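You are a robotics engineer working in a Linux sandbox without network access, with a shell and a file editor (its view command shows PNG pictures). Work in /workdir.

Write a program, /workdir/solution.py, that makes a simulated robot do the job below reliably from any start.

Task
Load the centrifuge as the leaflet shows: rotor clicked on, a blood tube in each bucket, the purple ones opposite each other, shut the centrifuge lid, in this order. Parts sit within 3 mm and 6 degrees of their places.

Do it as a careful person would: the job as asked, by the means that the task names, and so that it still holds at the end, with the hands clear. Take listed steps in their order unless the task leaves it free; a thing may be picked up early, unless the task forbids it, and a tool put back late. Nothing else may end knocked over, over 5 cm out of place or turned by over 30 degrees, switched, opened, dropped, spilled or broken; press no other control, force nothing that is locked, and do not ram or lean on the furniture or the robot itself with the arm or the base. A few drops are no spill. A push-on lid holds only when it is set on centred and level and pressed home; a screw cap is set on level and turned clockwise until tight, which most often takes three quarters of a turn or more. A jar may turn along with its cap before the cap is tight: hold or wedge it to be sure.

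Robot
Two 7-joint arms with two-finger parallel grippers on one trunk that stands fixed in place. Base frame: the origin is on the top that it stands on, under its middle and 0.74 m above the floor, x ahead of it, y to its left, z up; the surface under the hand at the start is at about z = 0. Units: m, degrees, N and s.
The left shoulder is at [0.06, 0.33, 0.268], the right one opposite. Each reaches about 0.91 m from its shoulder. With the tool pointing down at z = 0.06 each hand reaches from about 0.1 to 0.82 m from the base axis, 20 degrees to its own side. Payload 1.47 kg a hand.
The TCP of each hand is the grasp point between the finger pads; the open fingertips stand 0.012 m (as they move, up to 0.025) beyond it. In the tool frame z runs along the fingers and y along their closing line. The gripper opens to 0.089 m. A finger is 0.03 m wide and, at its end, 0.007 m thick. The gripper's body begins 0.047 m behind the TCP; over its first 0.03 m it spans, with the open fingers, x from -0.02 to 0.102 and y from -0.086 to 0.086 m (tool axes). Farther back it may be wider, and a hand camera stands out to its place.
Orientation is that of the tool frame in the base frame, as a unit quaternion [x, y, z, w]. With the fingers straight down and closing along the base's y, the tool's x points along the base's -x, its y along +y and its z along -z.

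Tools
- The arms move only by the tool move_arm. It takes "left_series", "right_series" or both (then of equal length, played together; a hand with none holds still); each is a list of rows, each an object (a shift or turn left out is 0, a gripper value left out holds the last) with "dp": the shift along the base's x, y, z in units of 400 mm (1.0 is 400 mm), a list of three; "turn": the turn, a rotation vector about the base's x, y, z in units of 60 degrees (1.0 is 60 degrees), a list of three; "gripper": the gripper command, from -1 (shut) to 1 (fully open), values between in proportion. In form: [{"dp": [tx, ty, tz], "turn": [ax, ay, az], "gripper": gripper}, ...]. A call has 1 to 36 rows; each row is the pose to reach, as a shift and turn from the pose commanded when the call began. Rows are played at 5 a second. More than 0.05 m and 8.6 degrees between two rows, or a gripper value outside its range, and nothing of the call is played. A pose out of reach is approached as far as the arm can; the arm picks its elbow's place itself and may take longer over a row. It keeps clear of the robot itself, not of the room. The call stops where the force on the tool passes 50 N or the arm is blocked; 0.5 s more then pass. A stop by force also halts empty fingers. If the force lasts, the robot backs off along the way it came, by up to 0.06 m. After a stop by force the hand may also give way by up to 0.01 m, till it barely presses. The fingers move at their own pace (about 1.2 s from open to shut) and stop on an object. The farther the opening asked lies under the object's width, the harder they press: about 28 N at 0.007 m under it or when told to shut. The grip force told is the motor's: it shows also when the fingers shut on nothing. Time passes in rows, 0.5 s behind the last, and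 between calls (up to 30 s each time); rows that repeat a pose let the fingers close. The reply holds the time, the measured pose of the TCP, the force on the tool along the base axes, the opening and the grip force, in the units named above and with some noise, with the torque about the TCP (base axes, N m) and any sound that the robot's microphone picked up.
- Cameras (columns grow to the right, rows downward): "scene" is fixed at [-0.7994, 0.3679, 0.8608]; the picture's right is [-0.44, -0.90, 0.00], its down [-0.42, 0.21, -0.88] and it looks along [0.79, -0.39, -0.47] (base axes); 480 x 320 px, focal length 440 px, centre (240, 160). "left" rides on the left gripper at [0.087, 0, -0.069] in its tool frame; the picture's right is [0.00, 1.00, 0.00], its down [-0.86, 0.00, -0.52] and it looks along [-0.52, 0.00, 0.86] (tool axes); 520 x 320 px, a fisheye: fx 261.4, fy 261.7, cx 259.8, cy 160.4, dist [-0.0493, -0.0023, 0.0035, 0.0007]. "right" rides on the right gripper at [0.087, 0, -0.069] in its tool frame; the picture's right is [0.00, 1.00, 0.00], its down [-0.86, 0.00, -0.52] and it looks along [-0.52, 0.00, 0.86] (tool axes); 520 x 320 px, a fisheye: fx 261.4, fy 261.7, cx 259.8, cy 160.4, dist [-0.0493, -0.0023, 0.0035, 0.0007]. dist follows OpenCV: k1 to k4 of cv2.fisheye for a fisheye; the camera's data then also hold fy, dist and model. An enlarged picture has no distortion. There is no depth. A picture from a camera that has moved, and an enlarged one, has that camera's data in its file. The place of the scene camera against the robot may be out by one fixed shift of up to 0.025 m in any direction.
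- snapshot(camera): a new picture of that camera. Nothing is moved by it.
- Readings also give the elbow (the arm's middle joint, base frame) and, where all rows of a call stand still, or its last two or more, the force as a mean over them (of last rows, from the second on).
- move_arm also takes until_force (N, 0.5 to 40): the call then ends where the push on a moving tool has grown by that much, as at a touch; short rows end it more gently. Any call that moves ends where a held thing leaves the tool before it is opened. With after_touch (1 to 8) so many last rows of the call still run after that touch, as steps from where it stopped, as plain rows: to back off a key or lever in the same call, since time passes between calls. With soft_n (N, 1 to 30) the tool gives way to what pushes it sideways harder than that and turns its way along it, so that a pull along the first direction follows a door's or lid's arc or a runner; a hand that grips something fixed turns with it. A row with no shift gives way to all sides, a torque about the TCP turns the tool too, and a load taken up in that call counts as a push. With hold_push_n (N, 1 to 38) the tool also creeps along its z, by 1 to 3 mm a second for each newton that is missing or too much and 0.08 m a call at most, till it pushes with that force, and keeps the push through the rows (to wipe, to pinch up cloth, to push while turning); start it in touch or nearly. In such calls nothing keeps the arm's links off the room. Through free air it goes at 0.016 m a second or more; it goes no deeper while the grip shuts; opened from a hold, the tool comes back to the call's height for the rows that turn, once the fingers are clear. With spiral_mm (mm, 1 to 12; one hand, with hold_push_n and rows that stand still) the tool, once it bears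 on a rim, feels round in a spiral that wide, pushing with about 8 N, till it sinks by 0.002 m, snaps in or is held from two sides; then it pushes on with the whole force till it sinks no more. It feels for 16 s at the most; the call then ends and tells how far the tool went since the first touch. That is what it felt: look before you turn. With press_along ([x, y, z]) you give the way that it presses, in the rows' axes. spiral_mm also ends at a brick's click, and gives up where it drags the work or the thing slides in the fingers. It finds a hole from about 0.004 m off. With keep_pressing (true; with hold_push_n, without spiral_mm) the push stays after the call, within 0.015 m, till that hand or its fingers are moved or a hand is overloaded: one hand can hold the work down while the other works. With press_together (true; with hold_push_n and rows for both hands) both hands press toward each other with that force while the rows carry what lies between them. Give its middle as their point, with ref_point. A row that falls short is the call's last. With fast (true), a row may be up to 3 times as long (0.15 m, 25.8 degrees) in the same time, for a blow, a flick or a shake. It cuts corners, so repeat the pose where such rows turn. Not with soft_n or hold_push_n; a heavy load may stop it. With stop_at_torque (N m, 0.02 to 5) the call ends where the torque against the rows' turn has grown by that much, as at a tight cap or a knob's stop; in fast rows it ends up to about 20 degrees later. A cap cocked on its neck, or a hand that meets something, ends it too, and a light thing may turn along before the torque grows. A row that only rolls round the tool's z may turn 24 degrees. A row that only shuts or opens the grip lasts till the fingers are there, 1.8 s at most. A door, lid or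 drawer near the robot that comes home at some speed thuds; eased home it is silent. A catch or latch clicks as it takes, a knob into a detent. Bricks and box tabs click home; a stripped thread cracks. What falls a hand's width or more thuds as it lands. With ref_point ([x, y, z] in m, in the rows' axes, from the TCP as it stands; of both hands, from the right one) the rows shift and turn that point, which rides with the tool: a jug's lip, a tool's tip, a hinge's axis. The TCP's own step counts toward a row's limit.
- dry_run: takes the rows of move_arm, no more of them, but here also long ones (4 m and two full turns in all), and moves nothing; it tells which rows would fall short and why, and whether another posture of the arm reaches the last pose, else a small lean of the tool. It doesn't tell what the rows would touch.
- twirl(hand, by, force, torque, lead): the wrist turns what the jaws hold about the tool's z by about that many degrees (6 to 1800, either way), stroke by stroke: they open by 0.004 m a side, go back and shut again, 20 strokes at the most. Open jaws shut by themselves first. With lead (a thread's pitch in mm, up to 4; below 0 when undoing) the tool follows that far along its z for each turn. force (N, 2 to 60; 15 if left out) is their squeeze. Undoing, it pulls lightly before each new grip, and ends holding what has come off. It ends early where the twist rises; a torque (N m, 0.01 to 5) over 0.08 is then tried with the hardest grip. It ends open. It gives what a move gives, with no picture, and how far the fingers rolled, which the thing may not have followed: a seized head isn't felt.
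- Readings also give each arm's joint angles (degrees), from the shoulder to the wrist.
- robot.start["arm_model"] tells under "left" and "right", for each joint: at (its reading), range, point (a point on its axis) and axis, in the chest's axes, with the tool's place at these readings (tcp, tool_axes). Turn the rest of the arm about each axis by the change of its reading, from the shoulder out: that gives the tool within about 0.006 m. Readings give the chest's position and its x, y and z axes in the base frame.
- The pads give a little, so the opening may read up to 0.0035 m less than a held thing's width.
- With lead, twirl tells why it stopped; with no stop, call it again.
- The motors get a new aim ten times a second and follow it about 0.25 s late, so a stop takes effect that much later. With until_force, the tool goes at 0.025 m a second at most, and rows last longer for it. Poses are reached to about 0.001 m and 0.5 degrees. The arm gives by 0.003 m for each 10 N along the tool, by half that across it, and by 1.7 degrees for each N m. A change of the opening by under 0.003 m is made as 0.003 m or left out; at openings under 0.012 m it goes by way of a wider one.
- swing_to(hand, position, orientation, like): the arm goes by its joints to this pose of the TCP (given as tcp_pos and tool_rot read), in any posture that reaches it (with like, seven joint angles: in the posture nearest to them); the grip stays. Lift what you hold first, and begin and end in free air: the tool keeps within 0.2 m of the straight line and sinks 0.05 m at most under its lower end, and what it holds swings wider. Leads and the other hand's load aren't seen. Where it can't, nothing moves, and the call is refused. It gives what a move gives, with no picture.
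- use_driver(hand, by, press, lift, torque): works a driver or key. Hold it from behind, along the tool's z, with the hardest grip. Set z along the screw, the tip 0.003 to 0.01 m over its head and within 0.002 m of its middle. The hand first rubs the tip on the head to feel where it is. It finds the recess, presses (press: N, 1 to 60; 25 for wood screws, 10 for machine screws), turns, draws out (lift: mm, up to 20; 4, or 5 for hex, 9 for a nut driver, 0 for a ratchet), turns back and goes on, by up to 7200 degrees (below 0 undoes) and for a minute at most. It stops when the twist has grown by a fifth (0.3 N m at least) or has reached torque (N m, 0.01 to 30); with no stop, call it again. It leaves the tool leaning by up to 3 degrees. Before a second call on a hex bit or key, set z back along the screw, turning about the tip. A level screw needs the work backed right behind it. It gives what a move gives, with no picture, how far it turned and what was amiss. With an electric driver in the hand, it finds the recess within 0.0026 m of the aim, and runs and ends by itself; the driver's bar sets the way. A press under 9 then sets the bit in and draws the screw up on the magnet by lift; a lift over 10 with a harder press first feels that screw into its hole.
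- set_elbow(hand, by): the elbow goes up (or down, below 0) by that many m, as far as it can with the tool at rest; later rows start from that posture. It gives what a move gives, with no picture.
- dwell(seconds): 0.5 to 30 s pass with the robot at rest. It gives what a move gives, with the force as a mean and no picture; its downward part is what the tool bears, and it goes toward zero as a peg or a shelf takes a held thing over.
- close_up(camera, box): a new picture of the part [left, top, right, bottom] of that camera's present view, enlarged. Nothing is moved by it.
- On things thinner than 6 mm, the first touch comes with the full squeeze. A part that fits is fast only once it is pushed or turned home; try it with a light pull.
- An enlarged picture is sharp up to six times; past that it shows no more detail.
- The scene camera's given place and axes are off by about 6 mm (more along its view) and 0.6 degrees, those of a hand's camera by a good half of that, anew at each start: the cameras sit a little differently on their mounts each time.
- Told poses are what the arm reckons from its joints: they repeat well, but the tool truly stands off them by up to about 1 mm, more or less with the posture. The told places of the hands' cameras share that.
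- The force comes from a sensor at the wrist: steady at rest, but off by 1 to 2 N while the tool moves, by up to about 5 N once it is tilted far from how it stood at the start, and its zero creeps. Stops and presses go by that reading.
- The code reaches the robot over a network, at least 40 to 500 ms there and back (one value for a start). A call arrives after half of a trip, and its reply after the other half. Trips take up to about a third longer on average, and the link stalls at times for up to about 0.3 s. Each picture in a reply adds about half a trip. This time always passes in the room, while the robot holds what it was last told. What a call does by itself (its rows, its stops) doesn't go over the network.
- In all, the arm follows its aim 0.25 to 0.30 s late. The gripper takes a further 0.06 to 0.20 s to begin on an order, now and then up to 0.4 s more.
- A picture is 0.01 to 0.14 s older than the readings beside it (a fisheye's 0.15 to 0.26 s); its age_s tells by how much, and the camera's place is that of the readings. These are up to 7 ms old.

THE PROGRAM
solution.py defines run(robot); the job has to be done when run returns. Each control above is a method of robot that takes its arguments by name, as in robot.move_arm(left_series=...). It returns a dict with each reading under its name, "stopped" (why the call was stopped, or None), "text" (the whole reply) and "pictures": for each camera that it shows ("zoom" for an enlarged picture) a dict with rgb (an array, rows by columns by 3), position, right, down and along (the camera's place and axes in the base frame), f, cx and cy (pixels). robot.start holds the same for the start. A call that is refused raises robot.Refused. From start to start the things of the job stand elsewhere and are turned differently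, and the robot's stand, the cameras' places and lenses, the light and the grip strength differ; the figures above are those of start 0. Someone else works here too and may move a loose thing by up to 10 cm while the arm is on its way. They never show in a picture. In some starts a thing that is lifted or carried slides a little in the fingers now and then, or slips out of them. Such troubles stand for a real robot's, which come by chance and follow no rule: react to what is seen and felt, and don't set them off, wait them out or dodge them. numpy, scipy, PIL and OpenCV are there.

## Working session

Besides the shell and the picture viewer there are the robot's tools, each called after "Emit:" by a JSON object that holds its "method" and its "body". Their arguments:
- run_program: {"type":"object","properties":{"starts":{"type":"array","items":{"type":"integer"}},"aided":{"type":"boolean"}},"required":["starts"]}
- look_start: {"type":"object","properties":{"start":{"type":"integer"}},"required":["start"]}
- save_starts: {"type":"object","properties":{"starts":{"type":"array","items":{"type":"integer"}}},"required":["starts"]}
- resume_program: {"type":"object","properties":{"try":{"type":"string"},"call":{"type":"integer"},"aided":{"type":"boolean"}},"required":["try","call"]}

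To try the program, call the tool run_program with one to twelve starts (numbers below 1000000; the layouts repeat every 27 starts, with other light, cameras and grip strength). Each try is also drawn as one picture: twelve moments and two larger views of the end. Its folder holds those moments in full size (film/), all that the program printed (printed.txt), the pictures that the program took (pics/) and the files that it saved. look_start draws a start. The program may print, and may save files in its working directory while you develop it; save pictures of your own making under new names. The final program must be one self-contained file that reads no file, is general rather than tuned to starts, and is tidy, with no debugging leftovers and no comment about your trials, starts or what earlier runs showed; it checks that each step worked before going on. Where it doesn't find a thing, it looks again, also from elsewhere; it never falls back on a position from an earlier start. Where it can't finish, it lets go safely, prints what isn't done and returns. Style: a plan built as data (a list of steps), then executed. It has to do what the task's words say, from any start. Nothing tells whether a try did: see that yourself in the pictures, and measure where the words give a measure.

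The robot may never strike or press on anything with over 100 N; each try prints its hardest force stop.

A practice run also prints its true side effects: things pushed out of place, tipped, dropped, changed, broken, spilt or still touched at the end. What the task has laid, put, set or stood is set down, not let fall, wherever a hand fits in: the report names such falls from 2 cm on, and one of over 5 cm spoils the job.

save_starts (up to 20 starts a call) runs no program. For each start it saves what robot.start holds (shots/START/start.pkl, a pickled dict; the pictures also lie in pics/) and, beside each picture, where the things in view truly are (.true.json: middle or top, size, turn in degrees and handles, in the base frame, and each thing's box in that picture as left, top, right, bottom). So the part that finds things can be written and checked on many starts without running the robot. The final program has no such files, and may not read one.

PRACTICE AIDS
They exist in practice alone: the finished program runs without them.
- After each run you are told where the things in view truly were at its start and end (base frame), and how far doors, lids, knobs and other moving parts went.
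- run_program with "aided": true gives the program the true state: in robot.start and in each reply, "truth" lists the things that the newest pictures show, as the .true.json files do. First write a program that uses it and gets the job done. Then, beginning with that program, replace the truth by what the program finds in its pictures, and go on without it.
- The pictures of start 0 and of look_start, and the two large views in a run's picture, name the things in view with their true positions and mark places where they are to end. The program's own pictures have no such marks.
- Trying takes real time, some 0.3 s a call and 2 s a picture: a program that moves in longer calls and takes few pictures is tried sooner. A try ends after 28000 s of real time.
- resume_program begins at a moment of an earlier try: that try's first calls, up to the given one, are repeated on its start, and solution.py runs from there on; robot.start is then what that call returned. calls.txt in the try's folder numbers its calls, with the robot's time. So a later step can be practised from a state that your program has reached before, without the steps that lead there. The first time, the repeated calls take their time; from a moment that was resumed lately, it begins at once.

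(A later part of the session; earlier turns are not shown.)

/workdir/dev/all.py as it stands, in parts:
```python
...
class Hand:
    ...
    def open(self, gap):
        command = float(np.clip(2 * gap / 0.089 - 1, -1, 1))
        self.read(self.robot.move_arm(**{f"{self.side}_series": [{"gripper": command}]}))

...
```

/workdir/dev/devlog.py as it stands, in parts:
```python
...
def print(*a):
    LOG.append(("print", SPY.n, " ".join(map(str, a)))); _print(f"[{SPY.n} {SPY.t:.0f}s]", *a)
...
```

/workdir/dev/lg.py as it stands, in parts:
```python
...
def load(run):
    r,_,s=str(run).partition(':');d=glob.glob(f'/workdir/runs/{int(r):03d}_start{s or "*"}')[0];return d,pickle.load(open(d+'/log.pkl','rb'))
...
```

Emit:
{"method": "run_program", "body": {"starts": [81001,108001,81004,81016,81018,81021,81023,81026,81015,81007,81011,81009]}}

```text
start 81001: the program ran to its end; ended at 594 s after 380 calls; force stops 0; side effects: none; picture: runs/032_start81001/film.png
truly, at the start (base frame, m): bucket middle [0.494, 0.213, 0.032], turned -26.0 degrees; bucket middle [0.28, -0.025, 0.032], turned -127.0 degrees; bucket middle [0.068, 0.099, 0.032], turned 168.0 degrees; bucket middle [0.402, 0.126, 0.032], turned -118.0 degrees; bucket middle [0.09, 0.237, 0.032], turned -154.0 degrees; bucket middle [0.17, 0.408, 0.032], turned 175.0 degrees; blood tube middle [0.132, 0.2, 0.048], turned -18.0 degrees; blood tube middle [0.127, 0.131, 0.048], turned 7.0 degrees; blood tube middle [0.201, 0.197, 0.048], turned 32.0 degrees; blood tube middle [0.169, 0.233, 0.048], turned 57.0 degrees; blood tube middle [0.164, 0.164, 0.048], turned 82.0 degrees; blood tube middle [0.095, 0.166, 0.048], turned 107.0 degrees; rotor middle [0.574, 0.414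, 0.028], turned -43.0 degrees; centrifuge lid middle [0.214, 0.422, 0.246], turned to 100.0 degrees (shut 0.0, open 100.0)
truly, at the end (base frame, m): bucket middle [0.288, 0.281, 0.086], turned 93.0 degrees; bucket middle [0.276, 0.327, 0.086], turned -170.0 degrees; bucket middle [0.31, 0.361, 0.086], turned -134.0 degrees; bucket middle [0.335, 0.269, 0.086], turned -140.0 degrees; blood tube middle [0.355, 0.349, 0.108], turned -33.0 degrees; blood tube middle [0.276, 0.327, 0.108], turned -88.0 degrees; blood tube middle [0.289, 0.281, 0.108], turned 103.0 degrees; blood tube middle [0.368, 0.303, 0.108], turned 47.0 degrees; rotor middle [0.322, 0.315, 0.108], turned -15.0 degrees; centrifuge lid middle [0.325, 0.311, 0.141], turned to -0.0 degrees (shut 0.0, open 100.0); centrifuge middle [0.329, 0.308, 0.067], turned 45.0 degrees; bucket rack middle [0.212, 0.078, 0.02], turned 45.0 degrees; tube rack middle [0.149, 0.183, 0.023], turned 42.0 degrees
truly, parts that move: centrifuge lid turns from 0 (shut) to 100 (open) degrees: 100 at the start, -0 to 100 on the way, -0 at the end
[285 448s] put a red tube in bucket 6: the red tube slipped out of the fingers
[380 594s] The centrifuge is loaded and shut.
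[380 594s] real 1246s cpu 63s

start 108001: the program ran to its end; ended at 588 s after 347 calls; force stops 0; side effects: none; picture: runs/032_start108001/film.png
truly, at the start (base frame, m): bucket middle [0.494, 0.213, 0.032], turned -26.0 degrees; bucket middle [0.28, -0.025, 0.032], turned -127.0 degrees; bucket middle [0.068, 0.099, 0.032], turned 168.0 degrees; bucket middle [0.402, 0.126, 0.032], turned -118.0 degrees; bucket middle [0.09, 0.237, 0.032], turned -154.0 degrees; bucket middle [0.17, 0.408, 0.032], turned 175.0 degrees; blood tube middle [0.132, 0.2, 0.048], turned -18.0 degrees; blood tube middle [0.127, 0.131, 0.048], turned 7.0 degrees; blood tube middle [0.201, 0.197, 0.048], turned 32.0 degrees; blood tube middle [0.169, 0.233, 0.048], turned 57.0 degrees; blood tube middle [0.164, 0.164, 0.048], turned 82.0 degrees; blood tube middle [0.095, 0.166, 0.048], turned 107.0 degrees; rotor middle [0.574, 0.414, 0.028], turned -43.0 degrees; centrifuge lid middle [0.214, 0.422, 0.246], turned to 100.0 degrees (shut 0.0, open 100.0)
truly, at the end (base frame, m): bucket middle [0.288, 0.281, 0.086], turned 111.0 degrees; bucket middle [0.275, 0.328, 0.086], turned -83.0 degrees; bucket middle [0.356, 0.348, 0.086], turned -94.0 degrees; bucket middle [0.31, 0.362, 0.086], turned -116.0 degrees; bucket middle [0.334, 0.269, 0.086], turned -139.0 degrees; bucket middle [0.368, 0.302, 0.086], turned 27.0 degrees; blood tube middle [0.357, 0.348, 0.108], turned 12.0 degrees; blood tube middle [0.333, 0.269, 0.108], turned -53.0 degrees; blood tube middle [0.275, 0.328, 0.108], turned -28.0 degrees; blood tube middle [0.289, 0.282, 0.108], turned 104.0 degrees; blood tube middle [0.368, 0.302, 0.108], turned 37.0 degrees; blood tube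 middle [0.31, 0.362, 0.108], turned -163.0 degrees; rotor middle [0.322, 0.315, 0.108], turned 45.0 degrees; centrifuge lid middle [0.325, 0.311, 0.141], turned to -0.0 degrees (shut 0.0, open 100.0); centrifuge middle [0.329, 0.308, 0.067], turned 45.0 degrees; bucket rack middle [0.212, 0.078, 0.02], turned 45.0 degrees
truly, parts that move: centrifuge lid turns from 0 (shut) to 100 (open) degrees: 100 at the start, -0 to 100 on the way, -0 at the end
[347 588s] The centrifuge is loaded and shut.
[347 588s] real 1221s cpu 59s

start 81004: the program ran to its end; ended at 2235 s after 1085 calls; force stops 0; side effects: none; picture: runs/032_start81004/film.png
truly, at the start (base frame, m): bucket middle [0.167, -0.294, 0.032], turned 13.0 degrees; bucket middle [0.314, 0.018, 0.032], turned -28.0 degrees; bucket middle [0.495, 0.007, 0.032], turned -109.0 degrees; bucket middle [0.057, -0.199, 0.032], turned 55.0 degrees; bucket middle [0.103, -0.232, 0.032], turned 150.0 degrees; bucket middle [0.007, -0.112, 0.032], turned 151.0 degrees; blood tube middle [0.221, -0.004, 0.048], turned -110.0 degrees; blood tube middle [0.152, 0.003, 0.048], turned -85.0 degrees; blood tube middle [0.217, -0.073, 0.048], turned -60.0 degrees; blood tube middle [0.253, -0.042, 0.048], turned -35.0 degrees; blood tube middle [0.185, -0.035, 0.048], turned -10.0 degrees; blood tube middle [0.189, 0.034, 0.048], turned 15.0 degrees; rotor middle [0.465, -0.596, 0.028], turned 159.0 degrees; centrifuge lid middle [0.493, -0.143, 0.246], turned to 100.0 degrees (shut 0.0, open 100.0)
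truly, at the end (base frame, m): bucket middle [0.203, -0.332, 0.012], turned -134.0 degrees; bucket middle [0.352, -0.217, 0.086], turned 31.0 degrees; bucket middle [0.339, -0.264, 0.086], turned -79.0 degrees; bucket middle [0.432, -0.238, 0.086], turned -171.0 degrees; bucket middle [0.419, -0.285, 0.086], turned 13.0 degrees; bucket middle [0.398, -0.204, 0.086], turned 105.0 degrees; rotor middle [0.385, -0.251, 0.108], turned -165.0 degrees; centrifuge lid middle [0.493, -0.143, 0.246], turned to 100.0 degrees (shut 0.0, open 100.0); ice pack middle [-0.437, 0.692, 0.052], turned 45.0 degrees; ice pack middle [-0.479, 0.734, 0.052], turned 45.0 degrees; ice pack middle [-0.522, 0.777, 0.052], turned 45.0 degrees; ice pack rack middle [-0.5, 0.755, 0.013], turned -45.0 degrees; leaflet middle [-0.325, 0.875, 0.133], turned -51.0 degrees; ice pack middle [-0.564, 0.819, 0.052], turned 45.0 degrees; foam pad middle [-0.647, 0.718, 0.017], turned -41.0 degrees
truly, parts that move: centrifuge lid turns from 0 (shut) to 100 (open) degrees: 100 at the start, 100 to 100 on the way, 100 at the end
[192 350s] hang a bucket in ring 6: the fingers missed the bucket
[206 388s] hang a bucket in ring 6: the bucket slipped out of the fingers
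[352 673s] hang a bucket in ring 6: no bucket could be taken where it seemed to be
[544 1065s] hang a bucket in ring 6: no bucket could be taken where it seemed to be
[708 1368s] hang a bucket in ring 6: no bucket could be taken where it seemed to be
[918 1810s] hang a bucket in ring 6: no bucket could be taken where it seemed to be
[948 1874s] hang a bucket in ring 6: no free way for the left arm
[988 1983s] hang a bucket in ring 6: no free way for the left arm
[1047 2117s] hang a bucket in ring 6: no free way for the left arm
[1084 2222s] hang a bucket in ring 6: no free way for the left arm
[1085 2234s] Not done: hang a bucket in ring 6; put a red tube in bucket 2; put a red tube in bucket 3; put a red tube in bucket 5; put a red tube in bucket 6; put a purple tube in bucket 1; put a purple tube in bucket 4; shut the lid
[1085 2234s] real 4207s cpu 583s

start 81016: the program ran to its end; ended at 532 s after 344 calls; force stops 0; side effects: none; picture: runs/032_start81016/film.png
truly, at the start (base frame, m): bucket middle [0.306, 0.144, 0.032], turned -127.0 degrees; bucket middle [0.156, -0.296, 0.032], turned -138.0 degrees; bucket middle [0.472, 0.082, 0.032], turned 168.0 degrees; bucket middle [0.074, -0.129, 0.032], turned 116.0 degrees; bucket middle [0.186, -0.255, 0.032], turned 14.0 degrees; bucket middle [0.3, -0.395, 0.032], turned 120.0 degrees; blood tube middle [0.253, 0.022, 0.048], turned -112.0 degrees; blood tube middle [0.184, 0.032, 0.048], turned -87.0 degrees; blood tube middle [0.246, -0.047, 0.048], turned -62.0 degrees; blood tube middle [0.284, -0.017, 0.048], turned -37.0 degrees; blood tube middle [0.215, -0.007, 0.048], turned -12.0 degrees; blood tube middle [0.222, 0.061, 0.048], turned 13.0 degrees; rotor middle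 [0.47, -0.404, 0.028], turned 46.0 degrees; centrifuge lid middle [0.493, -0.073, 0.246], turned to 100.0 degrees (shut 0.0, open 100.0)
truly, at the end (base frame, m): bucket middle [0.43, -0.164, 0.086], turned -172.0 degrees; bucket middle [0.378, -0.228, 0.086], turned 82.0 degrees; bucket middle [0.34, -0.198, 0.086], turned -100.0 degrees; bucket middle [0.393, -0.134, 0.086], turned -34.0 degrees; bucket middle [0.348, -0.151, 0.086], turned -135.0 degrees; blood tube middle [0.393, -0.134, 0.108], turned -72.0 degrees; blood tube middle [0.348, -0.151, 0.108], turned -67.0 degrees; rotor middle [0.385, -0.18, 0.108], turned 81.0 degrees; centrifuge lid middle [0.382, -0.184, 0.141], turned to -0.0 degrees (shut 0.0, open 100.0); centrifuge middle [0.378, -0.187, 0.067], turned -45.0 degrees; bucket rack middle [0.148, -0.071, 0.02], turned -45.0 degrees; tube rack middle [0.234, 0.007, 0.023], turned -52.0 degrees
truly, parts that move: centrifuge lid turns from 0 (shut) to 100 (open) degrees: 100 at the start, -0 to 100 on the way, -0 at the end
[201 322s] hang a bucket in ring 6: the bucket has tipped in the fingers
[344 532s] The centrifuge is loaded and shut.
[344 532s] real 1106s cpu 35s

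start 81018: the program ran to its end; ended at 559 s after 328 calls; force stops 0; side effects: none; picture: runs/032_start81018/film.png
truly, at the start (base frame, m): bucket middle [0.295, 0.192, 0.032], turned -69.0 degrees; bucket middle [0.167, -0.288, 0.032], turned 19.0 degrees; bucket middle [0.03, -0.204, 0.032], turned -109.0 degrees; bucket middle [0.512, 0.084, 0.032], turned 145.0 degrees; bucket middle [0.096, 0.087, 0.032], turned -7.0 degrees; bucket middle [0.227, -0.296, 0.032], turned -56.0 degrees; blood tube middle [0.272, 0.047, 0.048], turned -106.0 degrees; blood tube middle [0.203, 0.049, 0.048], turned -81.0 degrees; blood tube middle [0.272, -0.023, 0.048], turned -56.0 degrees; blood tube middle [0.307, 0.011, 0.048], turned -31.0 degrees; blood tube middle [0.238, 0.013, 0.048], turned -6.0 degrees; blood tube middle [0.237, 0.082, 0.048], turned 19.0 degrees; rotor middle [0.515, -0.504, 0.028], turned 48.0 degrees; centrifuge lid middle [0.493, -0.073, 0.246], turned to 100.0 degrees (shut 0.0, open 100.0)
truly, at the end (base frame, m): bucket middle [0.374, -0.226, 0.086], turned -70.0 degrees; bucket middle [0.352, -0.146, 0.086], turned 25.0 degrees; bucket middle [0.339, -0.193, 0.086], turned -69.0 degrees; blood tube middle [0.351, -0.145, 0.108], turned -136.0 degrees; blood tube middle [0.374, -0.226, 0.108], turned -126.0 degrees; blood tube middle [0.397, -0.134, 0.108], turned -86.0 degrees; blood tube middle [0.34, -0.192, 0.108], turned -81.0 degrees; blood tube middle [0.432, -0.167, 0.108], turned -146.0 degrees; rotor middle [0.385, -0.18, 0.108], turned 135.0 degrees; centrifuge lid middle [0.382, -0.184, 0.141], turned to -0.0 degrees (shut 0.0, open 100.0); centrifuge middle [0.378, -0.187, 0.067], turned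 -45.0 degrees; bucket rack middle [0.148, -0.071, 0.02], turned -45.0 degrees; tube rack middle [0.255, 0.03, 0.023], turned -46.0 degrees
truly, parts that move: centrifuge lid turns from 0 (shut) to 100 (open) degrees: 100 at the start, -0 to 100 on the way, -0 at the end
[328 559s] The centrifuge is loaded and shut.
[328 559s] real 1092s cpu 43s

start 81021: the program ran to its end; ended at 649 s after 346 calls; force stops 0; side effects: none; picture: runs/032_start81021/film.png
truly, at the start (base frame, m): bucket middle [0.525, 0.52, 0.032], turned 78.0 degrees; bucket middle [0.595, 0.37, 0.032], turned 180.0 degrees; bucket middle [0.125, 0.267, 0.032], turned 155.0 degrees; bucket middle [0.171, 0.483, 0.032], turned -164.0 degrees; bucket middle [0.266, 0.673, 0.032], turned -179.0 degrees; bucket middle [0.313, 0.714, 0.032], turned 2.0 degrees; blood tube middle [0.41, 0.594, 0.048], turned -152.0 degrees; blood tube middle [0.363, 0.645, 0.048], turned -127.0 degrees; blood tube middle [0.36, 0.545, 0.048], turned -102.0 degrees; blood tube middle [0.408, 0.544, 0.048], turned -77.0 degrees; blood tube middle [0.362, 0.595, 0.048], turned -52.0 degrees; blood tube middle [0.411, 0.644, 0.048], turned -27.0 degrees; rotor middle [0.177, 0.057, 0.028], turned -27.0 degrees; centrifuge lid middle [0.497, 0.3, 0.246], turned to 100.0 degrees (shut 0.0, open 100.0)
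truly, at the end (base frame, m): bucket middle [0.346, 0.348, 0.086], turned 80.0 degrees; bucket middle [0.304, 0.324, 0.086], turned 164.0 degrees; bucket middle [0.304, 0.276, 0.086], turned 64.0 degrees; bucket middle [0.387, 0.323, 0.086], turned -115.0 degrees; blood tube middle [0.346, 0.348, 0.108], turned 148.0 degrees; blood tube middle [0.305, 0.324, 0.108], turned -172.0 degrees; rotor middle [0.345, 0.3, 0.108], turned 30.0 degrees; centrifuge lid middle [0.341, 0.3, 0.141], turned to -0.0 degrees (shut 0.0, open 100.0); centrifuge middle [0.335, 0.3, 0.067], turned -90.0 degrees; bucket rack middle [0.255, 0.545, 0.02], turned -90.0 degrees; tube rack middle [0.386, 0.594, 0.023], turned -92.0 degrees
truly, parts that move: centrifuge lid turns from 0 (shut) to 100 (open) degrees: 100 at the start, -0 to 100 on the way, -0 at the end
[346 649s] The centrifuge is loaded and shut.
[346 649s] real 1237s cpu 59s

start 81023: the program ran to its end; ended at 488 s after 318 calls; force stops 0; side effects: none; picture: runs/032_start81023/film.png
truly, at the start (base frame, m): bucket middle [0.152, 0.11, 0.032], turned -20.0 degrees; bucket middle [0.149, -0.273, 0.032], turned 38.0 degrees; bucket middle [0.375, 0.149, 0.032], turned 150.0 degrees; bucket middle [0.465, 0.104, 0.032], turned -97.0 degrees; bucket middle [0.03, -0.233, 0.032], turned -77.0 degrees; bucket middle [0.161, -0.003, 0.032], turned -35.0 degrees; blood tube middle [0.285, 0.026, 0.048], turned -105.0 degrees; blood tube middle [0.216, 0.027, 0.048], turned -80.0 degrees; blood tube middle [0.286, -0.044, 0.048], turned -55.0 degrees; blood tube middle [0.32, -0.01, 0.048], turned -30.0 degrees; blood tube middle [0.251, -0.008, 0.048], turned -5.0 degrees; blood tube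 middle [0.25, 0.061, 0.048], turned 20.0 degrees; rotor middle [0.471, -0.408, 0.028], turned 131.0 degrees; centrifuge lid middle [0.493, -0.073, 0.246], turned to 100.0 degrees (shut 0.0, open 100.0)
truly, at the end (base frame, m): bucket middle [0.397, -0.135, 0.086], turned -37.0 degrees; bucket middle [0.339, -0.194, 0.086], turned 180.0 degrees; bucket middle [0.352, -0.147, 0.086], turned -179.0 degrees; bucket middle [0.374, -0.227, 0.086], turned -171.0 degrees; bucket middle [0.431, -0.168, 0.086], turned 147.0 degrees; blood tube middle [0.397, -0.135, 0.108], turned -64.0 degrees; blood tube middle [0.352, -0.147, 0.108], turned -45.0 degrees; blood tube middle [0.34, -0.194, 0.108], turned -50.0 degrees; rotor middle [0.385, -0.18, 0.108], turned -164.0 degrees; centrifuge lid middle [0.382, -0.184, 0.141], turned to -0.0 degrees (shut 0.0, open 100.0); centrifuge middle [0.378, -0.187, 0.067], turned -45.0 degrees; bucket rack middle [0.148, -0.071, 0.02], turned -45.0 degrees; tube rack middle [0.268, 0.009, 0.023], turned -45.0 degrees
truly, parts that move: centrifuge lid turns from 0 (shut) to 100 (open) degrees: 100 at the start, 0 to 100 on the way, -0 at the end
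[318 488s] The centrifuge is loaded and shut.
[318 488s] real 1017s cpu 32s

start 81026: the program ran to its end; ended at 1572 s after 815 calls; force stops 0; side effects: none; picture: runs/032_start81026/film.png
truly, at the start (base frame, m): bucket middle [0.384, -0.006, 0.032], turned 16.0 degrees; bucket middle [0.392, 0.124, 0.032], turned -152.0 degrees; bucket middle [0.304, -0.059, 0.032], turned -87.0 degrees; bucket middle [0.511, 0.235, 0.032], turned -39.0 degrees; bucket middle [-0.077, 0.299, 0.012], turned 116.0 degrees; bucket middle [0.248, -0.04, 0.032], turned 126.0 degrees; blood tube middle [0.124, 0.185, 0.048], turned -18.0 degrees; blood tube middle [0.118, 0.116, 0.048], turned 7.0 degrees; blood tube middle [0.193, 0.182, 0.048], turned 32.0 degrees; blood tube middle [0.161, 0.218, 0.048], turned 57.0 degrees; blood tube middle [0.156, 0.149, 0.048], turned 82.0 degrees; blood tube middle [0.086, 0.151, 0.048], turned 107.0 degrees; rotor middle [0.614, 0.346, 0.028], turned 121.0 degrees; centrifuge lid middle [0.214, 0.422, 0.246], turned to 100.0 degrees (shut 0.0, open 100.0)
truly, at the end (base frame, m): bucket middle [0.288, 0.281, 0.086], turned 167.0 degrees; bucket middle [0.356, 0.349, 0.086], turned -60.0 degrees; bucket middle [0.276, 0.327, 0.086], turned -74.0 degrees; bucket middle [0.334, 0.269, 0.086], turned -52.0 degrees; bucket middle [-0.077, 0.299, 0.012], turned 116.0 degrees; bucket middle [0.31, 0.362, 0.086], turned 139.0 degrees; blood tube middle [0.124, 0.185, 0.048], turned -18.0 degrees; blood tube middle [0.118, 0.116, 0.048], turned 7.0 degrees; blood tube middle [0.193, 0.182, 0.048], turned 32.0 degrees; blood tube middle [0.161, 0.218, 0.048], turned 57.0 degrees; blood tube middle [0.156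, 0.149, 0.048], turned 82.0 degrees; blood tube middle [0.086, 0.151, 0.048], turned 107.0 degrees; rotor middle [0.322, 0.315, 0.108], turned 165.0 degrees; centrifuge lid middle [0.214, 0.422, 0.246], turned to 100.0 degrees (shut 0.0, open 100.0)
truly, parts that move: centrifuge lid turns from 0 (shut) to 100 (open) degrees: 100 at the start, 100 to 100 on the way, 100 at the end
[204 366s] hang a bucket in ring 6: no free way for the right arm
[231 416s] hang a bucket in ring 6: no free way for the right arm
[356 672s] hang a bucket in ring 6: no bucket could be taken where it seemed to be
[494 935s] hang a bucket in ring 6: no bucket could be taken where it seemed to be
[539 1033s] hang a bucket in ring 6: no free way for the right arm
[564 1082s] hang a bucket in ring 6: no free way for the right arm
[581 1120s] hang a bucket in ring 6: the other arm is in the way
[744 1426s] hang a bucket in ring 6: no bucket found within reach
[793 1527s] hang a bucket in ring 6: no free way for the right arm
[815 1572s] hang a bucket in ring 6: no free way for the right arm
[815 1572s] Not done: hang a bucket in ring 6; put a red tube in bucket 2; put a red tube in bucket 3; put a red tube in bucket 5; put a red tube in bucket 6; put a purple tube in bucket 1; put a purple tube in bucket 4; shut the lid
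[815 1572s] real 2686s cpu 209s

start 81015: the program ran to its end; ended at 504 s after 332 calls; force stops 0; side effects: none; picture: runs/032_start81015/film.png
truly, at the start (base frame, m): bucket middle [0.09, 0.124, 0.032], turned 18.0 degrees; bucket middle [0.052, -0.242, 0.032], turned 159.0 degrees; bucket middle [0.063, 0.069, 0.032], turned 147.0 degrees; bucket middle [0.21, -0.317, 0.032], turned -23.0 degrees; bucket middle [0.009, -0.087, 0.032], turned -39.0 degrees; bucket middle [0.108, -0.225, 0.032], turned 29.0 degrees; blood tube middle [0.254, 0.081, 0.048], turned -90.0 degrees; blood tube middle [0.186, 0.065, 0.048], turned -65.0 degrees; blood tube middle [0.273, 0.015, 0.048], turned -40.0 degrees; blood tube middle [0.297, 0.056, 0.048], turned -15.0 degrees; blood tube middle [0.23, 0.04, 0.048], turned 10.0 degrees; blood tube middle [0.211, 0.106, 0.048], turned 35.0 degrees; rotor middle [0.526, -0.439, 0.028], turned 49.0 degrees; centrifuge lid middle [0.493, -0.073, 0.246], turned to 100.0 degrees (shut 0.0, open 100.0)
truly, at the end (base frame, m): bucket middle [0.373, -0.227, 0.086], turned -18.0 degrees; centrifuge lid middle [0.382, -0.184, 0.141], turned to -0.0 degrees (shut 0.0, open 100.0); centrifuge middle [0.378, -0.187, 0.067], turned -45.0 degrees; bucket rack middle [0.148, -0.071, 0.02], turned -45.0 degrees; tube rack middle [0.242, 0.06, 0.023], turned -30.0 degrees
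truly, parts that move: centrifuge lid turns from 0 (shut) to 100 (open) degrees: 100 at the start, -0 to 100 on the way, -0 at the end
[332 504s] The centrifuge is loaded and shut.
[332 504s] real 1042s cpu 25s

start 81007: the program ran to its end; ended at 529 s after 315 calls; force stops 0; side effects: none; picture: runs/032_start81007/film.png
truly, at the start (base frame, m): bucket middle [0.042, -0.2, 0.032], turned 55.0 degrees; bucket middle [0.083, -0.169, 0.032], turned 87.0 degrees; bucket middle [0.211, -0.134, 0.032], turned 57.0 degrees; bucket middle [0.383, 0.15, 0.032], turned 173.0 degrees; bucket middle [0.429, 0.041, 0.032], turned 98.0 degrees; bucket middle [0.126, 0.11, 0.032], turned -157.0 degrees; blood tube middle [0.258, 0.024, 0.048], turned -100.0 degrees; blood tube middle [0.188, 0.02, 0.048], turned -75.0 degrees; blood tube middle [0.264, -0.045, 0.048], turned -50.0 degrees; blood tube middle [0.296, -0.008, 0.048], turned -25.0 degrees; blood tube middle [0.226, -0.012, 0.048], turned 0.0 degrees; blood tube middle [0.219, 0.057, 0.048], turned 25.0 degrees; rotor middle [0.483, -0.457, 0.028], turned -46.0 degrees; centrifuge lid middle [0.493, -0.073, 0.246], turned to 100.0 degrees (shut 0.0, open 100.0)
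truly, at the end (base frame, m): bucket middle [0.338, -0.193, 0.086], turned 148.0 degrees; bucket middle [0.351, -0.147, 0.086], turned 134.0 degrees; bucket middle [0.397, -0.134, 0.086], turned -172.0 degrees; blood tube middle [0.351, -0.148, 0.108], turned -14.0 degrees; rotor middle [0.385, -0.18, 0.108], turned 15.0 degrees; centrifuge lid middle [0.382, -0.184, 0.141], turned to -0.0 degrees (shut 0.0, open 100.0); centrifuge middle [0.378, -0.187, 0.067], turned -45.0 degrees; bucket rack middle [0.148, -0.071, 0.02], turned -45.0 degrees; tube rack middle [0.24, 0.008, 0.023], turned -41.0 degrees
truly, parts that move: centrifuge lid turns from 0 (shut) to 100 (open) degrees: 100 at the start, 0 to 100 on the way, -0 at the end
[315 529s] The centrifuge is loaded and shut.
[315 529s] real 1050s cpu 23s

start 81011: the program ran to its end; ended at 488 s after 322 calls; force stops 0; side effects: none; picture: runs/032_start81011/film.png
truly, at the start (base frame, m): bucket middle [0.284, -0.028, 0.032], turned 175.0 degrees; bucket middle [0.282, 0.063, 0.032], turned -126.0 degrees; bucket middle [0.328, 0.031, 0.032], turned 134.0 degrees; bucket middle [0.406, 0.086, 0.032], turned 136.0 degrees; bucket middle [0.157, -0.007, 0.032], turned 62.0 degrees; bucket middle [0.555, 0.264, 0.032], turned 90.0 degrees; blood tube middle [0.119, 0.179, 0.048], turned -15.0 degrees; blood tube middle [0.117, 0.109, 0.048], turned 10.0 degrees; blood tube middle [0.188, 0.179, 0.048], turned 35.0 degrees; blood tube middle [0.155, 0.214, 0.048], turned 60.0 degrees; blood tube middle [0.153, 0.144, 0.048], turned 85.0 degrees; blood tube middle [0.083, 0.144, 0.048], turned 110.0 degrees; rotor middle [0.586, 0.469, 0.028], turned 138.0 degrees; centrifuge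 lid middle [0.214, 0.422, 0.246], turned to 100.0 degrees (shut 0.0, open 100.0)
truly, at the end (base frame, m): bucket middle [0.287, 0.282, 0.086], turned -49.0 degrees; bucket middle [0.357, 0.348, 0.086], turned -65.0 degrees; bucket middle [0.276, 0.329, 0.086], turned 176.0 degrees; bucket middle [0.332, 0.268, 0.086], turned -152.0 degrees; bucket middle [0.311, 0.362, 0.086], turned 73.0 degrees; bucket middle [0.367, 0.301, 0.086], turned 130.0 degrees; blood tube middle [0.357, 0.347, 0.108], turned -105.0 degrees; blood tube middle [0.31, 0.362, 0.108], turned 9.0 degrees; blood tube middle [0.366, 0.301, 0.108], turned 35.0 degrees; blood tube middle [0.276, 0.328, 0.108], turned 170.0 degrees; rotor middle [0.322, 0.315, 0.108], turned 162.0 degrees; centrifuge lid middle [0.325, 0.311, 0.141], turned to -0.0 degrees (shut 0.0, open 100.0); centrifuge middle [0.329, 0.308, 0.067], turned 45.0 degrees; bucket rack middle [0.212, 0.078, 0.02], turned 45.0 degrees; tube rack middle [0.136, 0.161, 0.023], turned 45.0 degrees
truly, parts that move: centrifuge lid turns from 0 (shut) to 100 (open) degrees: 100 at the start, 0 to 100 on the way, -0 at the end
[322 488s] The centrifuge is loaded and shut.
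[322 488s] real 1073s cpu 28s

start 81009: the program ran to its end; ended at 494 s after 326 calls; force stops 0; side effects: none; picture: runs/032_start81009/film.png
truly, at the start (base frame, m): bucket middle [0.036, 0.072, 0.032], turned -136.0 degrees; bucket middle [0.108, -0.167, 0.032], turned 112.0 degrees; bucket middle [0.343, 0.084, 0.032], turned -94.0 degrees; bucket middle [0.217, 0.154, 0.032], turned 157.0 degrees; bucket middle [0.186, -0.313, 0.032], turned 37.0 degrees; bucket middle [0.234, -0.284, 0.032], turned 137.0 degrees; blood tube middle [0.24, 0.053, 0.048], turned -107.0 degrees; blood tube middle [0.171, 0.057, 0.048], turned -82.0 degrees; blood tube middle [0.239, -0.016, 0.048], turned -57.0 degrees; blood tube middle [0.274, 0.016, 0.048], turned -32.0 degrees; blood tube middle [0.205, 0.02, 0.048], turned -7.0 degrees; blood tube middle [0.206, 0.09, 0.048], turned 18.0 degrees; rotor middle [0.512, -0.435, 0.028], turned 107.0 degrees; centrifuge lid middle [0.493, -0.073, 0.246], turned to 100.0 degrees (shut 0.0, open 100.0)
truly, at the end (base frame, m): bucket middle [0.373, -0.226, 0.086], turned -125.0 degrees; blood tube middle [0.352, -0.145, 0.108], turned -137.0 degrees; blood tube middle [0.372, -0.226, 0.108], turned -112.0 degrees; blood tube middle [0.419, -0.215, 0.108], turned -17.0 degrees; blood tube middle [0.339, -0.192, 0.108], turned -37.0 degrees; blood tube middle [0.433, -0.168, 0.108], turned -58.0 degrees; centrifuge lid middle [0.382, -0.184, 0.141], turned to -0.0 degrees (shut 0.0, open 100.0); centrifuge middle [0.378, -0.187, 0.067], turned -45.0 degrees; bucket rack middle [0.148, -0.071, 0.02], turned -45.0 degrees; tube rack middle [0.222, 0.037, 0.023], turned -47.0 degrees
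truly, parts that move: centrifuge lid turns from 0 (shut) to 100 (open) degrees: 100 at the start, -0 to 100 on the way, -0 at the end
[326 494s] The centrifuge is loaded and shut.
[326 494s] real 1033s cpu 24s
```

```bash
cd /workdir/dev; python3 lg.py 32:81004 160 260 2>/dev/null | grep -v waiting | cut -c1-200
```

```text
160 288s l move_ [339.4 -264.1 127.7] F[-0.3 0.1 0.4] g26.8 1r  
161 290s l move_ [339.4 -264.1 127.6] F[-0.3 0.2 0.0] g38.0 1r  
162 292s l move_ [339.5 -264.0 214.5] F[-0.3 0.1 -0.2] g38.0 4r [0 -0 87] 
163 close_up left
   fit bucket up [338.3 -263.3 118.0] d [-0.7 -0.3 0.0] tilt 0.0 share 0.82
   chosen bucket [168 -292] left 9.4 lean -6
164 301s l move_ [339.6 -264.2 214.9] F[-0.2 0.2 0.0] g40.8 1r  
165 303s r swing [-115.0 -203.2 588.3] F[1.1 0.0 -0.5] g37.6 q[77 -35 38 72 1 132 32] dq3 
166 305s l swing [262.6 -237.5 392.0] F[-0.2 0.1 0.1] g40.8 q[69 37 3 36 -2 106 54] dq3 
167 307s l swing [179.2 -297.1 134.8] F[-0.2 0.4 -0.4] g40.8 q[77 41 1 72 4 70 53] dq1 
168 snapshot left
169 close_up left
   fit bucket up [166.7 -293.6 64.0] d [-0.9 -1.5 0.0] tilt 0.0 share 0.93
170 dry_run None
   chosen bucket [167 -294] left 9.7 lean -6
171 317s l move_ [179.2 -297.2 135.0] F[-0.3 0.2 0.1] g40.8 1r  
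172 320s l swing [203.2 -343.3 212.9] F[-0.2 -0.9 0.7] g40.8 q[74 40 2 65 8 67 54] dq2 
173 322s l swing [189.7 -314.5 201.5] F[-0.1 -0.2 0.0] g40.8 q[69 31 8 82 9 57 107] dq1 
174 324s l swing [176.2 -282.1 157.3] F[-0.6 0.1 0.2] g40.8 q[73 31 4 88 7 58 123] dq2 
175 325s l swing [173.9 -283.0 135.5] F[-0.7 0.4 0.0] g40.8 q[78 32 0 90 6 55 128] dq0 
176 snapshot left
177 close_up left
   fit bucket up [166.5 -293.7 64.0] d [-0.1 -0.1 0.0] tilt 0.0 share 0.95
178 dry_run None
   chosen bucket [167 -294] left 11.8 lean -20
179 334s l move_ [174.3 -282.9 135.4] F[-0.3 0.1 0.1] g40.8 1r  
180 337s l swing [215.4 -332.7 191.9] F[-0.3 0.2 0.2] g40.8 q[80 30 -4 88 5 44 126] dq1 
181 338s l swing [198.4 -281.8 185.0] F[-0.1 0.1 0.4] g40.8 q[77 20 -3 105 22 37 104] dq1 
182 339s l swing [174.4 -268.2 147.9] F[-0.5 0.3 0.4] g40.8 q[76 20 2 111 18 30 104] dq1 
183 341s l swing [170.0 -265.8 134.6] F[-0.2 0.5 0.0] g40.8 q[78 20 1 117 20 21 109] dq1 
184 snapshot left
185 close_up left
   fit bucket up [166.4 -294.3 64.0] d [-0.1 -0.6 0.0] tilt 0.0 share 0.96
186 dry_run None
187 343s l move_ [170.1 -266.3 134.5] F[-0.2 0.0 -0.2] g40.8 1r [-0 -1 -0] 
188 347s l move_ [166.7 -285.0 79.3] F[-1.3 0.6 1.1] g40.8 14r [-3 -21 -62]until_force=6 STOP stopped in row 14  
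189 348s l move_ [167.2 -285.0 79.5] F[-1.7 0.5 0.6] g40.8 1r  
190 350s l move_ [170.6 -266.4 134.7] F[-0.3 0.0 0.2] g40.8 3r [3 18 56] 
191 snapshot left
192 close_up left
   fit bucket up [166.4 -294.4 64.0] d [-0.4 -1.1 0.0] tilt 0.0 share 0.99
   fit bucket up [191.1 -251.4 104.0] d [0.0 0.0 0.0] tilt 0.0 share 0.00
   fit bucket fallen [166.4 -294.5 64.0] d [30.7 55.8 50.3] tilt 87.0 share 0.83
  ## hang a bucket in ring 6: the fingers missed the bucket
   chosen bucket [167 -293] left 10.2 lean -6
193 363s l move_ [170.4 -266.5 134.3] F[-0.3 0.1 0.1] g40.8 1r  
194 368s l swing [202.1 -276.3 166.8] F[-0.4 0.0 0.0] g40.8 q[72 18 4 115 22 21 98] dq1 
195 370s l swing [226.9 -270.9 204.7] F[-0.4 -0.1 0.0] g40.8 q[66 15 7 112 24 28 57] dq5 
196 374s l swing [254.7 -269.4 205.2] F[-0.6 0.1 0.0] g40.8 q[75 21 -5 98 10 45 -109] dq1 
197 376s l swing [192.3 -259.0 159.6] F[-0.1 0.2 -0.2] g40.8 q[78 22 -3 103 11 45 -127] dq2 
198 377s l swing [173.2 -277.6 134.1] F[-0.4 0.4 0.5] g40.8 q[80 24 -2 106 7 34 -130] dq2 
199 snapshot left
200 close_up left
   fit bucket up [166.7 -294.4 64.0] d [-0.2 -0.9 0.0] tilt 0.0 share 0.88
201 dry_run None
202 380s l move_ [172.0 -278.7 134.8] F[-0.3 0.2 0.0] g40.8 1r [-0 -1 0] 
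203 383s l move_ [172.3 -292.4 73.4] F[-0.3 0.1 0.3] g40.8 13r [-0 -14 -61]until_force=6 
204 385s l move_ [172.0 -292.1 74.4] F[-0.2 0.2 0.4] g28.8 1r  
205 387s l move_ [172.7 -278.1 183.9] F[-0.3 0.2 0.0] g0.0 7r [0 14 110] STOP stopped in row 7 (left hand): the held thing left the tool; the commanded pose is now the measured one heard: thud
206 388s l move_ [172.7 -278.2 183.9] F[-0.3 0.3 0.0] g0.0 1r  
  ## hang a bucket in ring 6: the bucket slipped out of the fingers
207 390s r move_ [-114.9 -203.7 588.6] F[1.1 -0.1 -0.3] g49.6 1r  
208 393s l swing [169.1 -217.0 149.5] F[-0.4 0.1 -0.4] g0.0 q[79 19 -0 106 -0 52 -122] dq2 
209 395s l swing [150.5 -58.1 379.9] F[-0.2 0.1 0.1] g0.0 q[86 -4 7 98 -24 102 -120] dq8 
210 397s l swing [145.5 106.8 624.9] F[-0.7 0.5 0.1] g0.0 q[106 -25 -3 73 -31 128 -116] dq4 
211 398s l swing [-194.8 193.5 632.9] F[-0.4 0.0 -0.3] g0.0 q[126 -24 22 71 -7 114 -135] dq2 
212 400s l swing [-251.7 198.7 663.7] F[-0.6 -0.2 -0.2] g0.0 q[125 -22 24 68 -0 104 -128] dq1 
213 402s r swing [221.8 -187.7 539.8] F[0.8 -0.2 0.1] g49.6 q[39 -32 1 91 1 121 31] dq2 
214 404s r swing [373.7 -296.4 236.0] F[0.7 -0.5 0.4] g49.6 q[7 -31 -0 144 -0 67 -39] dq1 
215 close_up right
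   fit bucket up [374.1 -296.8 118.0] d [0.0 0.0 0.0] tilt 0.0 share 0.00
   chosen bucket [189 -71] right 12.5 lean -6
216 416s r move_ [373.7 -296.5 235.9] F[0.5 -0.3 0.3] g41.6 1r  
217 419s r swing [174.9 -80.6 184.3] F[0.7 -0.6 -0.2] g41.6 q[69 -43 -1 161 -5 57 -147] dq1 
218 420s r swing [175.5 -81.4 135.3] F[0.7 -0.4 -0.3] g41.6 q[68 -38 -2 167 -6 46 -146] dq2 
219 snapshot right
220 close_up right
   fit bucket up [188.8 -70.7 64.0] d [0.0 0.0 0.0] tilt 0.0 share 0.00
221 close_up right
   fit bucket up [126.8 -29.2 64.0] d [0.0 0.0 0.0] tilt 0.0 share 0.00
   fit bucket fallen [169.9 -35.3 13.3] d [3.7 -5.8 -0.4] tilt 2.4 share 0.62
222 close_up right
   fit bucket fallen [223.2 -99.8 13.3] d [-7.2 2.7 -0.4] tilt 1.8 share 0.21
223 close_up right
   fit bucket fallen [186.2 96.7 14.1] d [13.1 39.0 0.4] tilt 173.5 share 0.54
  > search
224 428s r swing [292.8 -272.2 330.3] F[0.2 -0.5 0.2] g41.6 q[15 -48 -1 138 -0 89 -90] dq1 
225 431s r swing [277.2 -431.7 329.9] F[0.7 -0.6 -0.2] g41.6 q[-41 -49 0 141 16 89 -91] dq1 
226 snapshot right
227 close_up right
   fit bucket up [220.9 -329.4 104.0] d [0.0 0.0 0.0] tilt 0.0 share 0.00
   fit bucket fallen [222.3 -356.4 13.3] d [-6.4 6.0 -0.4] tilt 4.2 share 0.59
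  > search
228 436s r swing [213.9 -145.6 330.0] F[0.6 -0.2 0.2] g41.6 q[36 -50 -0 141 15 89 -90] dq1 
229 snapshot right
  > search
230 440s r swing [277.1 -431.9 329.9] F[0.6 -0.1 -0.2] g41.6 q[-33 -38 -2 132 9 97 -139] dq2 
231 snapshot right
   chosen bucket [132 -88] right 3.8 lean 0
232 445s r move_ [277.3 -431.5 329.9] F[0.5 0.2 0.0] g52.8 1r  
233 448s r swing [304.0 -240.1 240.1] F[0.8 -0.6 0.2] g52.8 q[20 -44 0 151 0 73 -17] dq0 
234 450s r swing [131.2 -88.0 134.8] F[0.4 0.0 0.2] g52.8 q[72 -39 2 166 1 53 -17] dq2 
235 snapshot right
236 close_up right
   fit bucket up [160.8 -104.9 64.0] d [28.9 -16.7 0.0] tilt 0.0 share 0.42
237 close_up right
   fit bucket up [169.0 -68.4 64.0] d [0.0 0.0 0.0] tilt 0.0 share 0.00
   fit bucket up [144.8 -29.4 110.0] d [0.0 0.0 0.0] tilt 0.0 share 0.00
   fit bucket fallen [136.5 -36.2 59.3] d [-44.6 55.9 45.6] tilt 168.5 share 0.38
  > search
238 455s r swing [163.0 57.1 330.1] F[1.0 0.1 -0.2] g52.8 q[73 -27 2 130 1 62 -1] dq2 
239 snapshot right
240 close_up right
   fit bucket fallen [138.7 -31.1 59.7] d [-42.0 69.8 46.0] tilt 174.0 share 0.48
  > search
241 460s r swing [399.1 -159.1 430.3] F[0.7 -0.6 0.1] g52.8 q[27 -16 0 100 -0 96 -1] dq0 
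242 463s r swing [558.8 -563.0 269.9] F[0.8 -0.4 0.1] g52.8 q[-18 12 -2 97 -15 69 86] dq2 
243 snapshot right
  > search
244 468s r swing [588.0 -176.7 429.7] F[1.0 -0.6 0.3] g52.8 q[16 23 0 53 0 104 -0] dq0 
245 470s r swing [413.2 91.0 270.0] F[0.7 -0.2 -0.3] g52.8 q[44 3 6 111 -0 51 1] dq6 
246 snapshot right
247 close_up right
   fit bucket fallen [258.8 18.2 53.7] d [-22.8 71.6 40.0] tilt 172.9 share 0.52
248 close_up right
   fit bucket fallen [209.1 -72.5 59.7] d [-24.3 96.8 46.0] tilt 172.1 share 0.32
   chosen bucket [168 -71] right 4.6 lean 0
249 476s r move_ [413.3 91.1 270.1] F[0.8 -0.2 -0.1] g52.8 1r  
250 479s r swing [167.4 -71.4 135.3] F[0.3 -0.3 0.3] g52.8 q[66 -31 2 162 1 50 6] dq2 
251 snapshot right
252 close_up right
   fit bucket up [143.0 -74.1 64.0] d [-24.6 -2.6 0.0] tilt 0.0 share 0.35
253 close_up right
   fit bucket fallen [153.5 -79.4 14.1] d [-50.1 43.7 0.4] tilt 173.9 share 0.42
254 close_up right
   fit bucket up [189.4 -38.3 110.0] d [0.0 0.0 0.0] tilt 0.0 share 0.00
   fit bucket fallen [187.2 -74.7 14.1] d [64.2 -9.3 0.4] tilt 159.7 share 0.30
  > search
255 486s r swing [321.9 -232.3 330.4] F[0.4 -0.1 -0.2] g52.8 q[20 -39 1 134 0 85 6] dq1 
256 487s r swing [558.8 -562.5 269.5] F[0.5 -0.6 -0.3] g52.8 q[-21 3 -4 111 1 51 -0] dq4 
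257 snapshot right
  > search
258 492s r swing [409.1 -186.3 387.2] F[1.0 -0.2 -0.2] g52.8 q[23 -25 -1 117 1 81 69] dq1 
259 494s r swing [119.9 -170.2 429.8] F[0.6 0.1 0.1] g52.8 q[64 -53 2 123 2 110 136] dq6 
260 497s r swing [-147.9 -209.8 329.6] F[0.7 -0.2 -0.7] g52.8 q[153 -38 5 132 -7 96 136] dq7 
```

Emit:
{"method": "save_starts", "body": {"starts": [81026,27026,7910,108026,135026]}}

```text
shots/81026: start.pkl, pics/000_scene.true.json, pics/000_right.true.json, pics/000_left.true.json
shots/27026: start.pkl, pics/000_scene.true.json, pics/000_right.true.json, pics/000_left.true.json
shots/7910: start.pkl, pics/000_scene.true.json, pics/000_right.true.json, pics/000_left.true.json
shots/108026: start.pkl, pics/000_scene.true.json, pics/000_right.true.json, pics/000_left.true.json
shots/135026: start.pkl, pics/000_scene.true.json, pics/000_right.true.json, pics/000_left.true.json
```

```bash
cd /workdir; python3 - <<'E'
import json,glob
for s in (26,81026,27026,7910,108026,135026):
    seen={}
    for f in glob.glob(f'shots/{s}/pics/*.true.json'):
        d=json.load(open(f))
        d=d if isinstance(d,list) else d.get('things',d)
        for t in d:
            if t['name']=='bucket': seen[tuple(round(x,3) for x in (t.get('middle') or t.get('centre')))]=1
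    print(s,sorted(seen))
E
python3 dev/lg.py 32:81026 2>/dev/null | grep -v waiting | grep -v "move_\|swing \|snapshot\|close_up\|dry_run" | sed -n 20,75p | cut -c1-170
```

```text
26 [(-0.077, 0.299, 0.012), (0.248, -0.04, 0.032), (0.304, -0.059, 0.032), (0.384, -0.006, 0.032), (0.392, 0.124, 0.032), (0.511, 0.235, 0.032)]
81026 [(-0.077, 0.299, 0.012), (0.248, -0.04, 0.032), (0.304, -0.059, 0.032), (0.384, -0.006, 0.032), (0.392, 0.124, 0.032), (0.511, 0.235, 0.032)]
27026 [(-0.077, 0.299, 0.012), (0.248, -0.04, 0.032), (0.304, -0.059, 0.032), (0.384, -0.006, 0.032), (0.392, 0.124, 0.032), (0.511, 0.235, 0.032)]
7910 [(-0.077, 0.299, 0.012), (0.248, -0.04, 0.032), (0.304, -0.059, 0.032), (0.384, -0.006, 0.032), (0.392, 0.124, 0.032), (0.511, 0.235, 0.032)]
108026 [(-0.077, 0.299, 0.012), (0.248, -0.04, 0.032), (0.304, -0.059, 0.032), (0.384, -0.006, 0.032), (0.392, 0.124, 0.032), (0.511, 0.235, 0.032)]
135026 [(-0.077, 0.299, 0.012), (0.248, -0.04, 0.032), (0.304, -0.059, 0.032), (0.384, -0.006, 0.032), (0.392, 0.124, 0.032), (0.511, 0.235, 0.032)]
   fit bucket up [305.2 -60.1 64.0] d [1.9 -2.9 0.0] tilt 0.0 share 0.93
   fit bucket held [277.3 326.3 227.0] d [-0.3 -0.3 0.3] tilt 0.0 share 0.69
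   fit bucket up [276.4 326.8 118.0] d [0.1 -0.6 0.0] tilt 0.0 share 0.81
   chosen bucket [386 -9] right 0.7 lean 0
   fit bucket up [385.0 -7.0 64.0] d [-0.7 2.0 0.0] tilt 0.0 share 0.82
   fit bucket held [289.0 280.5 225.5] d [0.1 -0.0 0.0] tilt 0.0 share 0.78
   fit bucket up [288.7 280.8 118.0] d [0.6 -0.1 0.0] tilt 0.0 share 0.76
   chosen bucket [502 206] right 2.8 lean 8
   fit bucket up [511.6 234.9 64.0] d [9.5 29.4 0.0] tilt 0.0 share 1.00
   chosen bucket [512 235] left 2.6 lean -8
   fit bucket up [510.8 233.6 64.0] d [-0.8 -1.2 0.0] tilt 0.0 share 0.81
   fit bucket held [334.1 270.2 226.1] d [-0.4 -0.4 0.6] tilt 0.0 share 0.78
   fit bucket up [334.5 268.4 118.0] d [0.4 -0.7 0.0] tilt 0.0 share 0.71
  > search
  > search
  > search
   chosen bucket [-92 295] right 5.8 lean -8
196 REFUSED swing_to [106 47 0 63 -6 76 -42] it found no way there; nothing moved
198 REFUSED swing_to [106 47 0 63 -6 76 -42] it found no way there; nothing moved
202 REFUSED swing_to [106 47 0 63 -6 76 -42] it found no way there; nothing moved
204 REFUSED swing_to [106 47 0 63 -6 76 -42] it found no way there; nothing moved
  ## hang a bucket in ring 6: no free way for the right arm
  > search
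  > search
  > search
   chosen bucket [-92 295] right 6.1 lean 8
224 REFUSED swing_to [106 49 0 59 -4 79 152] it found no way there; nothing moved
226 REFUSED swing_to [103 49 6 53 -1 77 142] it found no way there; nothing moved
228 REFUSED swing_to [106 49 0 59 -4 79 152] it found no way there; nothing moved
231 REFUSED swing_to [103 52 3 54 2 74 150] it found no way there; nothing moved
  ## hang a bucket in ring 6: no free way for the right arm
  > search
  > search
  > search
   chosen bucket [-92 295] right 6.8 lean -18
   fit bucket up [-92.1 294.7 64.0] d [0.0 0.0 0.0] tilt 0.0 share 0.00
  > search
  > search
  > search
   chosen bucket [-116 289] left 5.9 lean -30
   fit bucket up [-115.9 289.3 64.0] d [0.0 0.0 0.0] tilt 0.0 share 0.00
  > search
  > search
  > search
   chosen bucket [193 78] right 3.6 lean 8
   fit bucket up [197.7 102.1 64.0] d [4.6 24.1 0.0] tilt 0.0 share 0.56
   chosen bucket [200 145] right 5.4 lean 8
   fit bucket up [219.2 138.3 64.0] d [19.2 -6.3 0.0] tilt 0.0 share 0.60
  > search
  > search
  > search
   chosen bucket [206 171] right 7.6 lean 8
   fit bucket up [206.5 171.5 64.0] d [0.0 0.0 0.0] tilt 0.0 share 0.00
   chosen bucket [188 126] right 5.1 lean -18
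   fit bucket up [188.0 126.1 64.0] d [0.0 0.0 0.0] tilt 0.0 share 0.00
  > search
```

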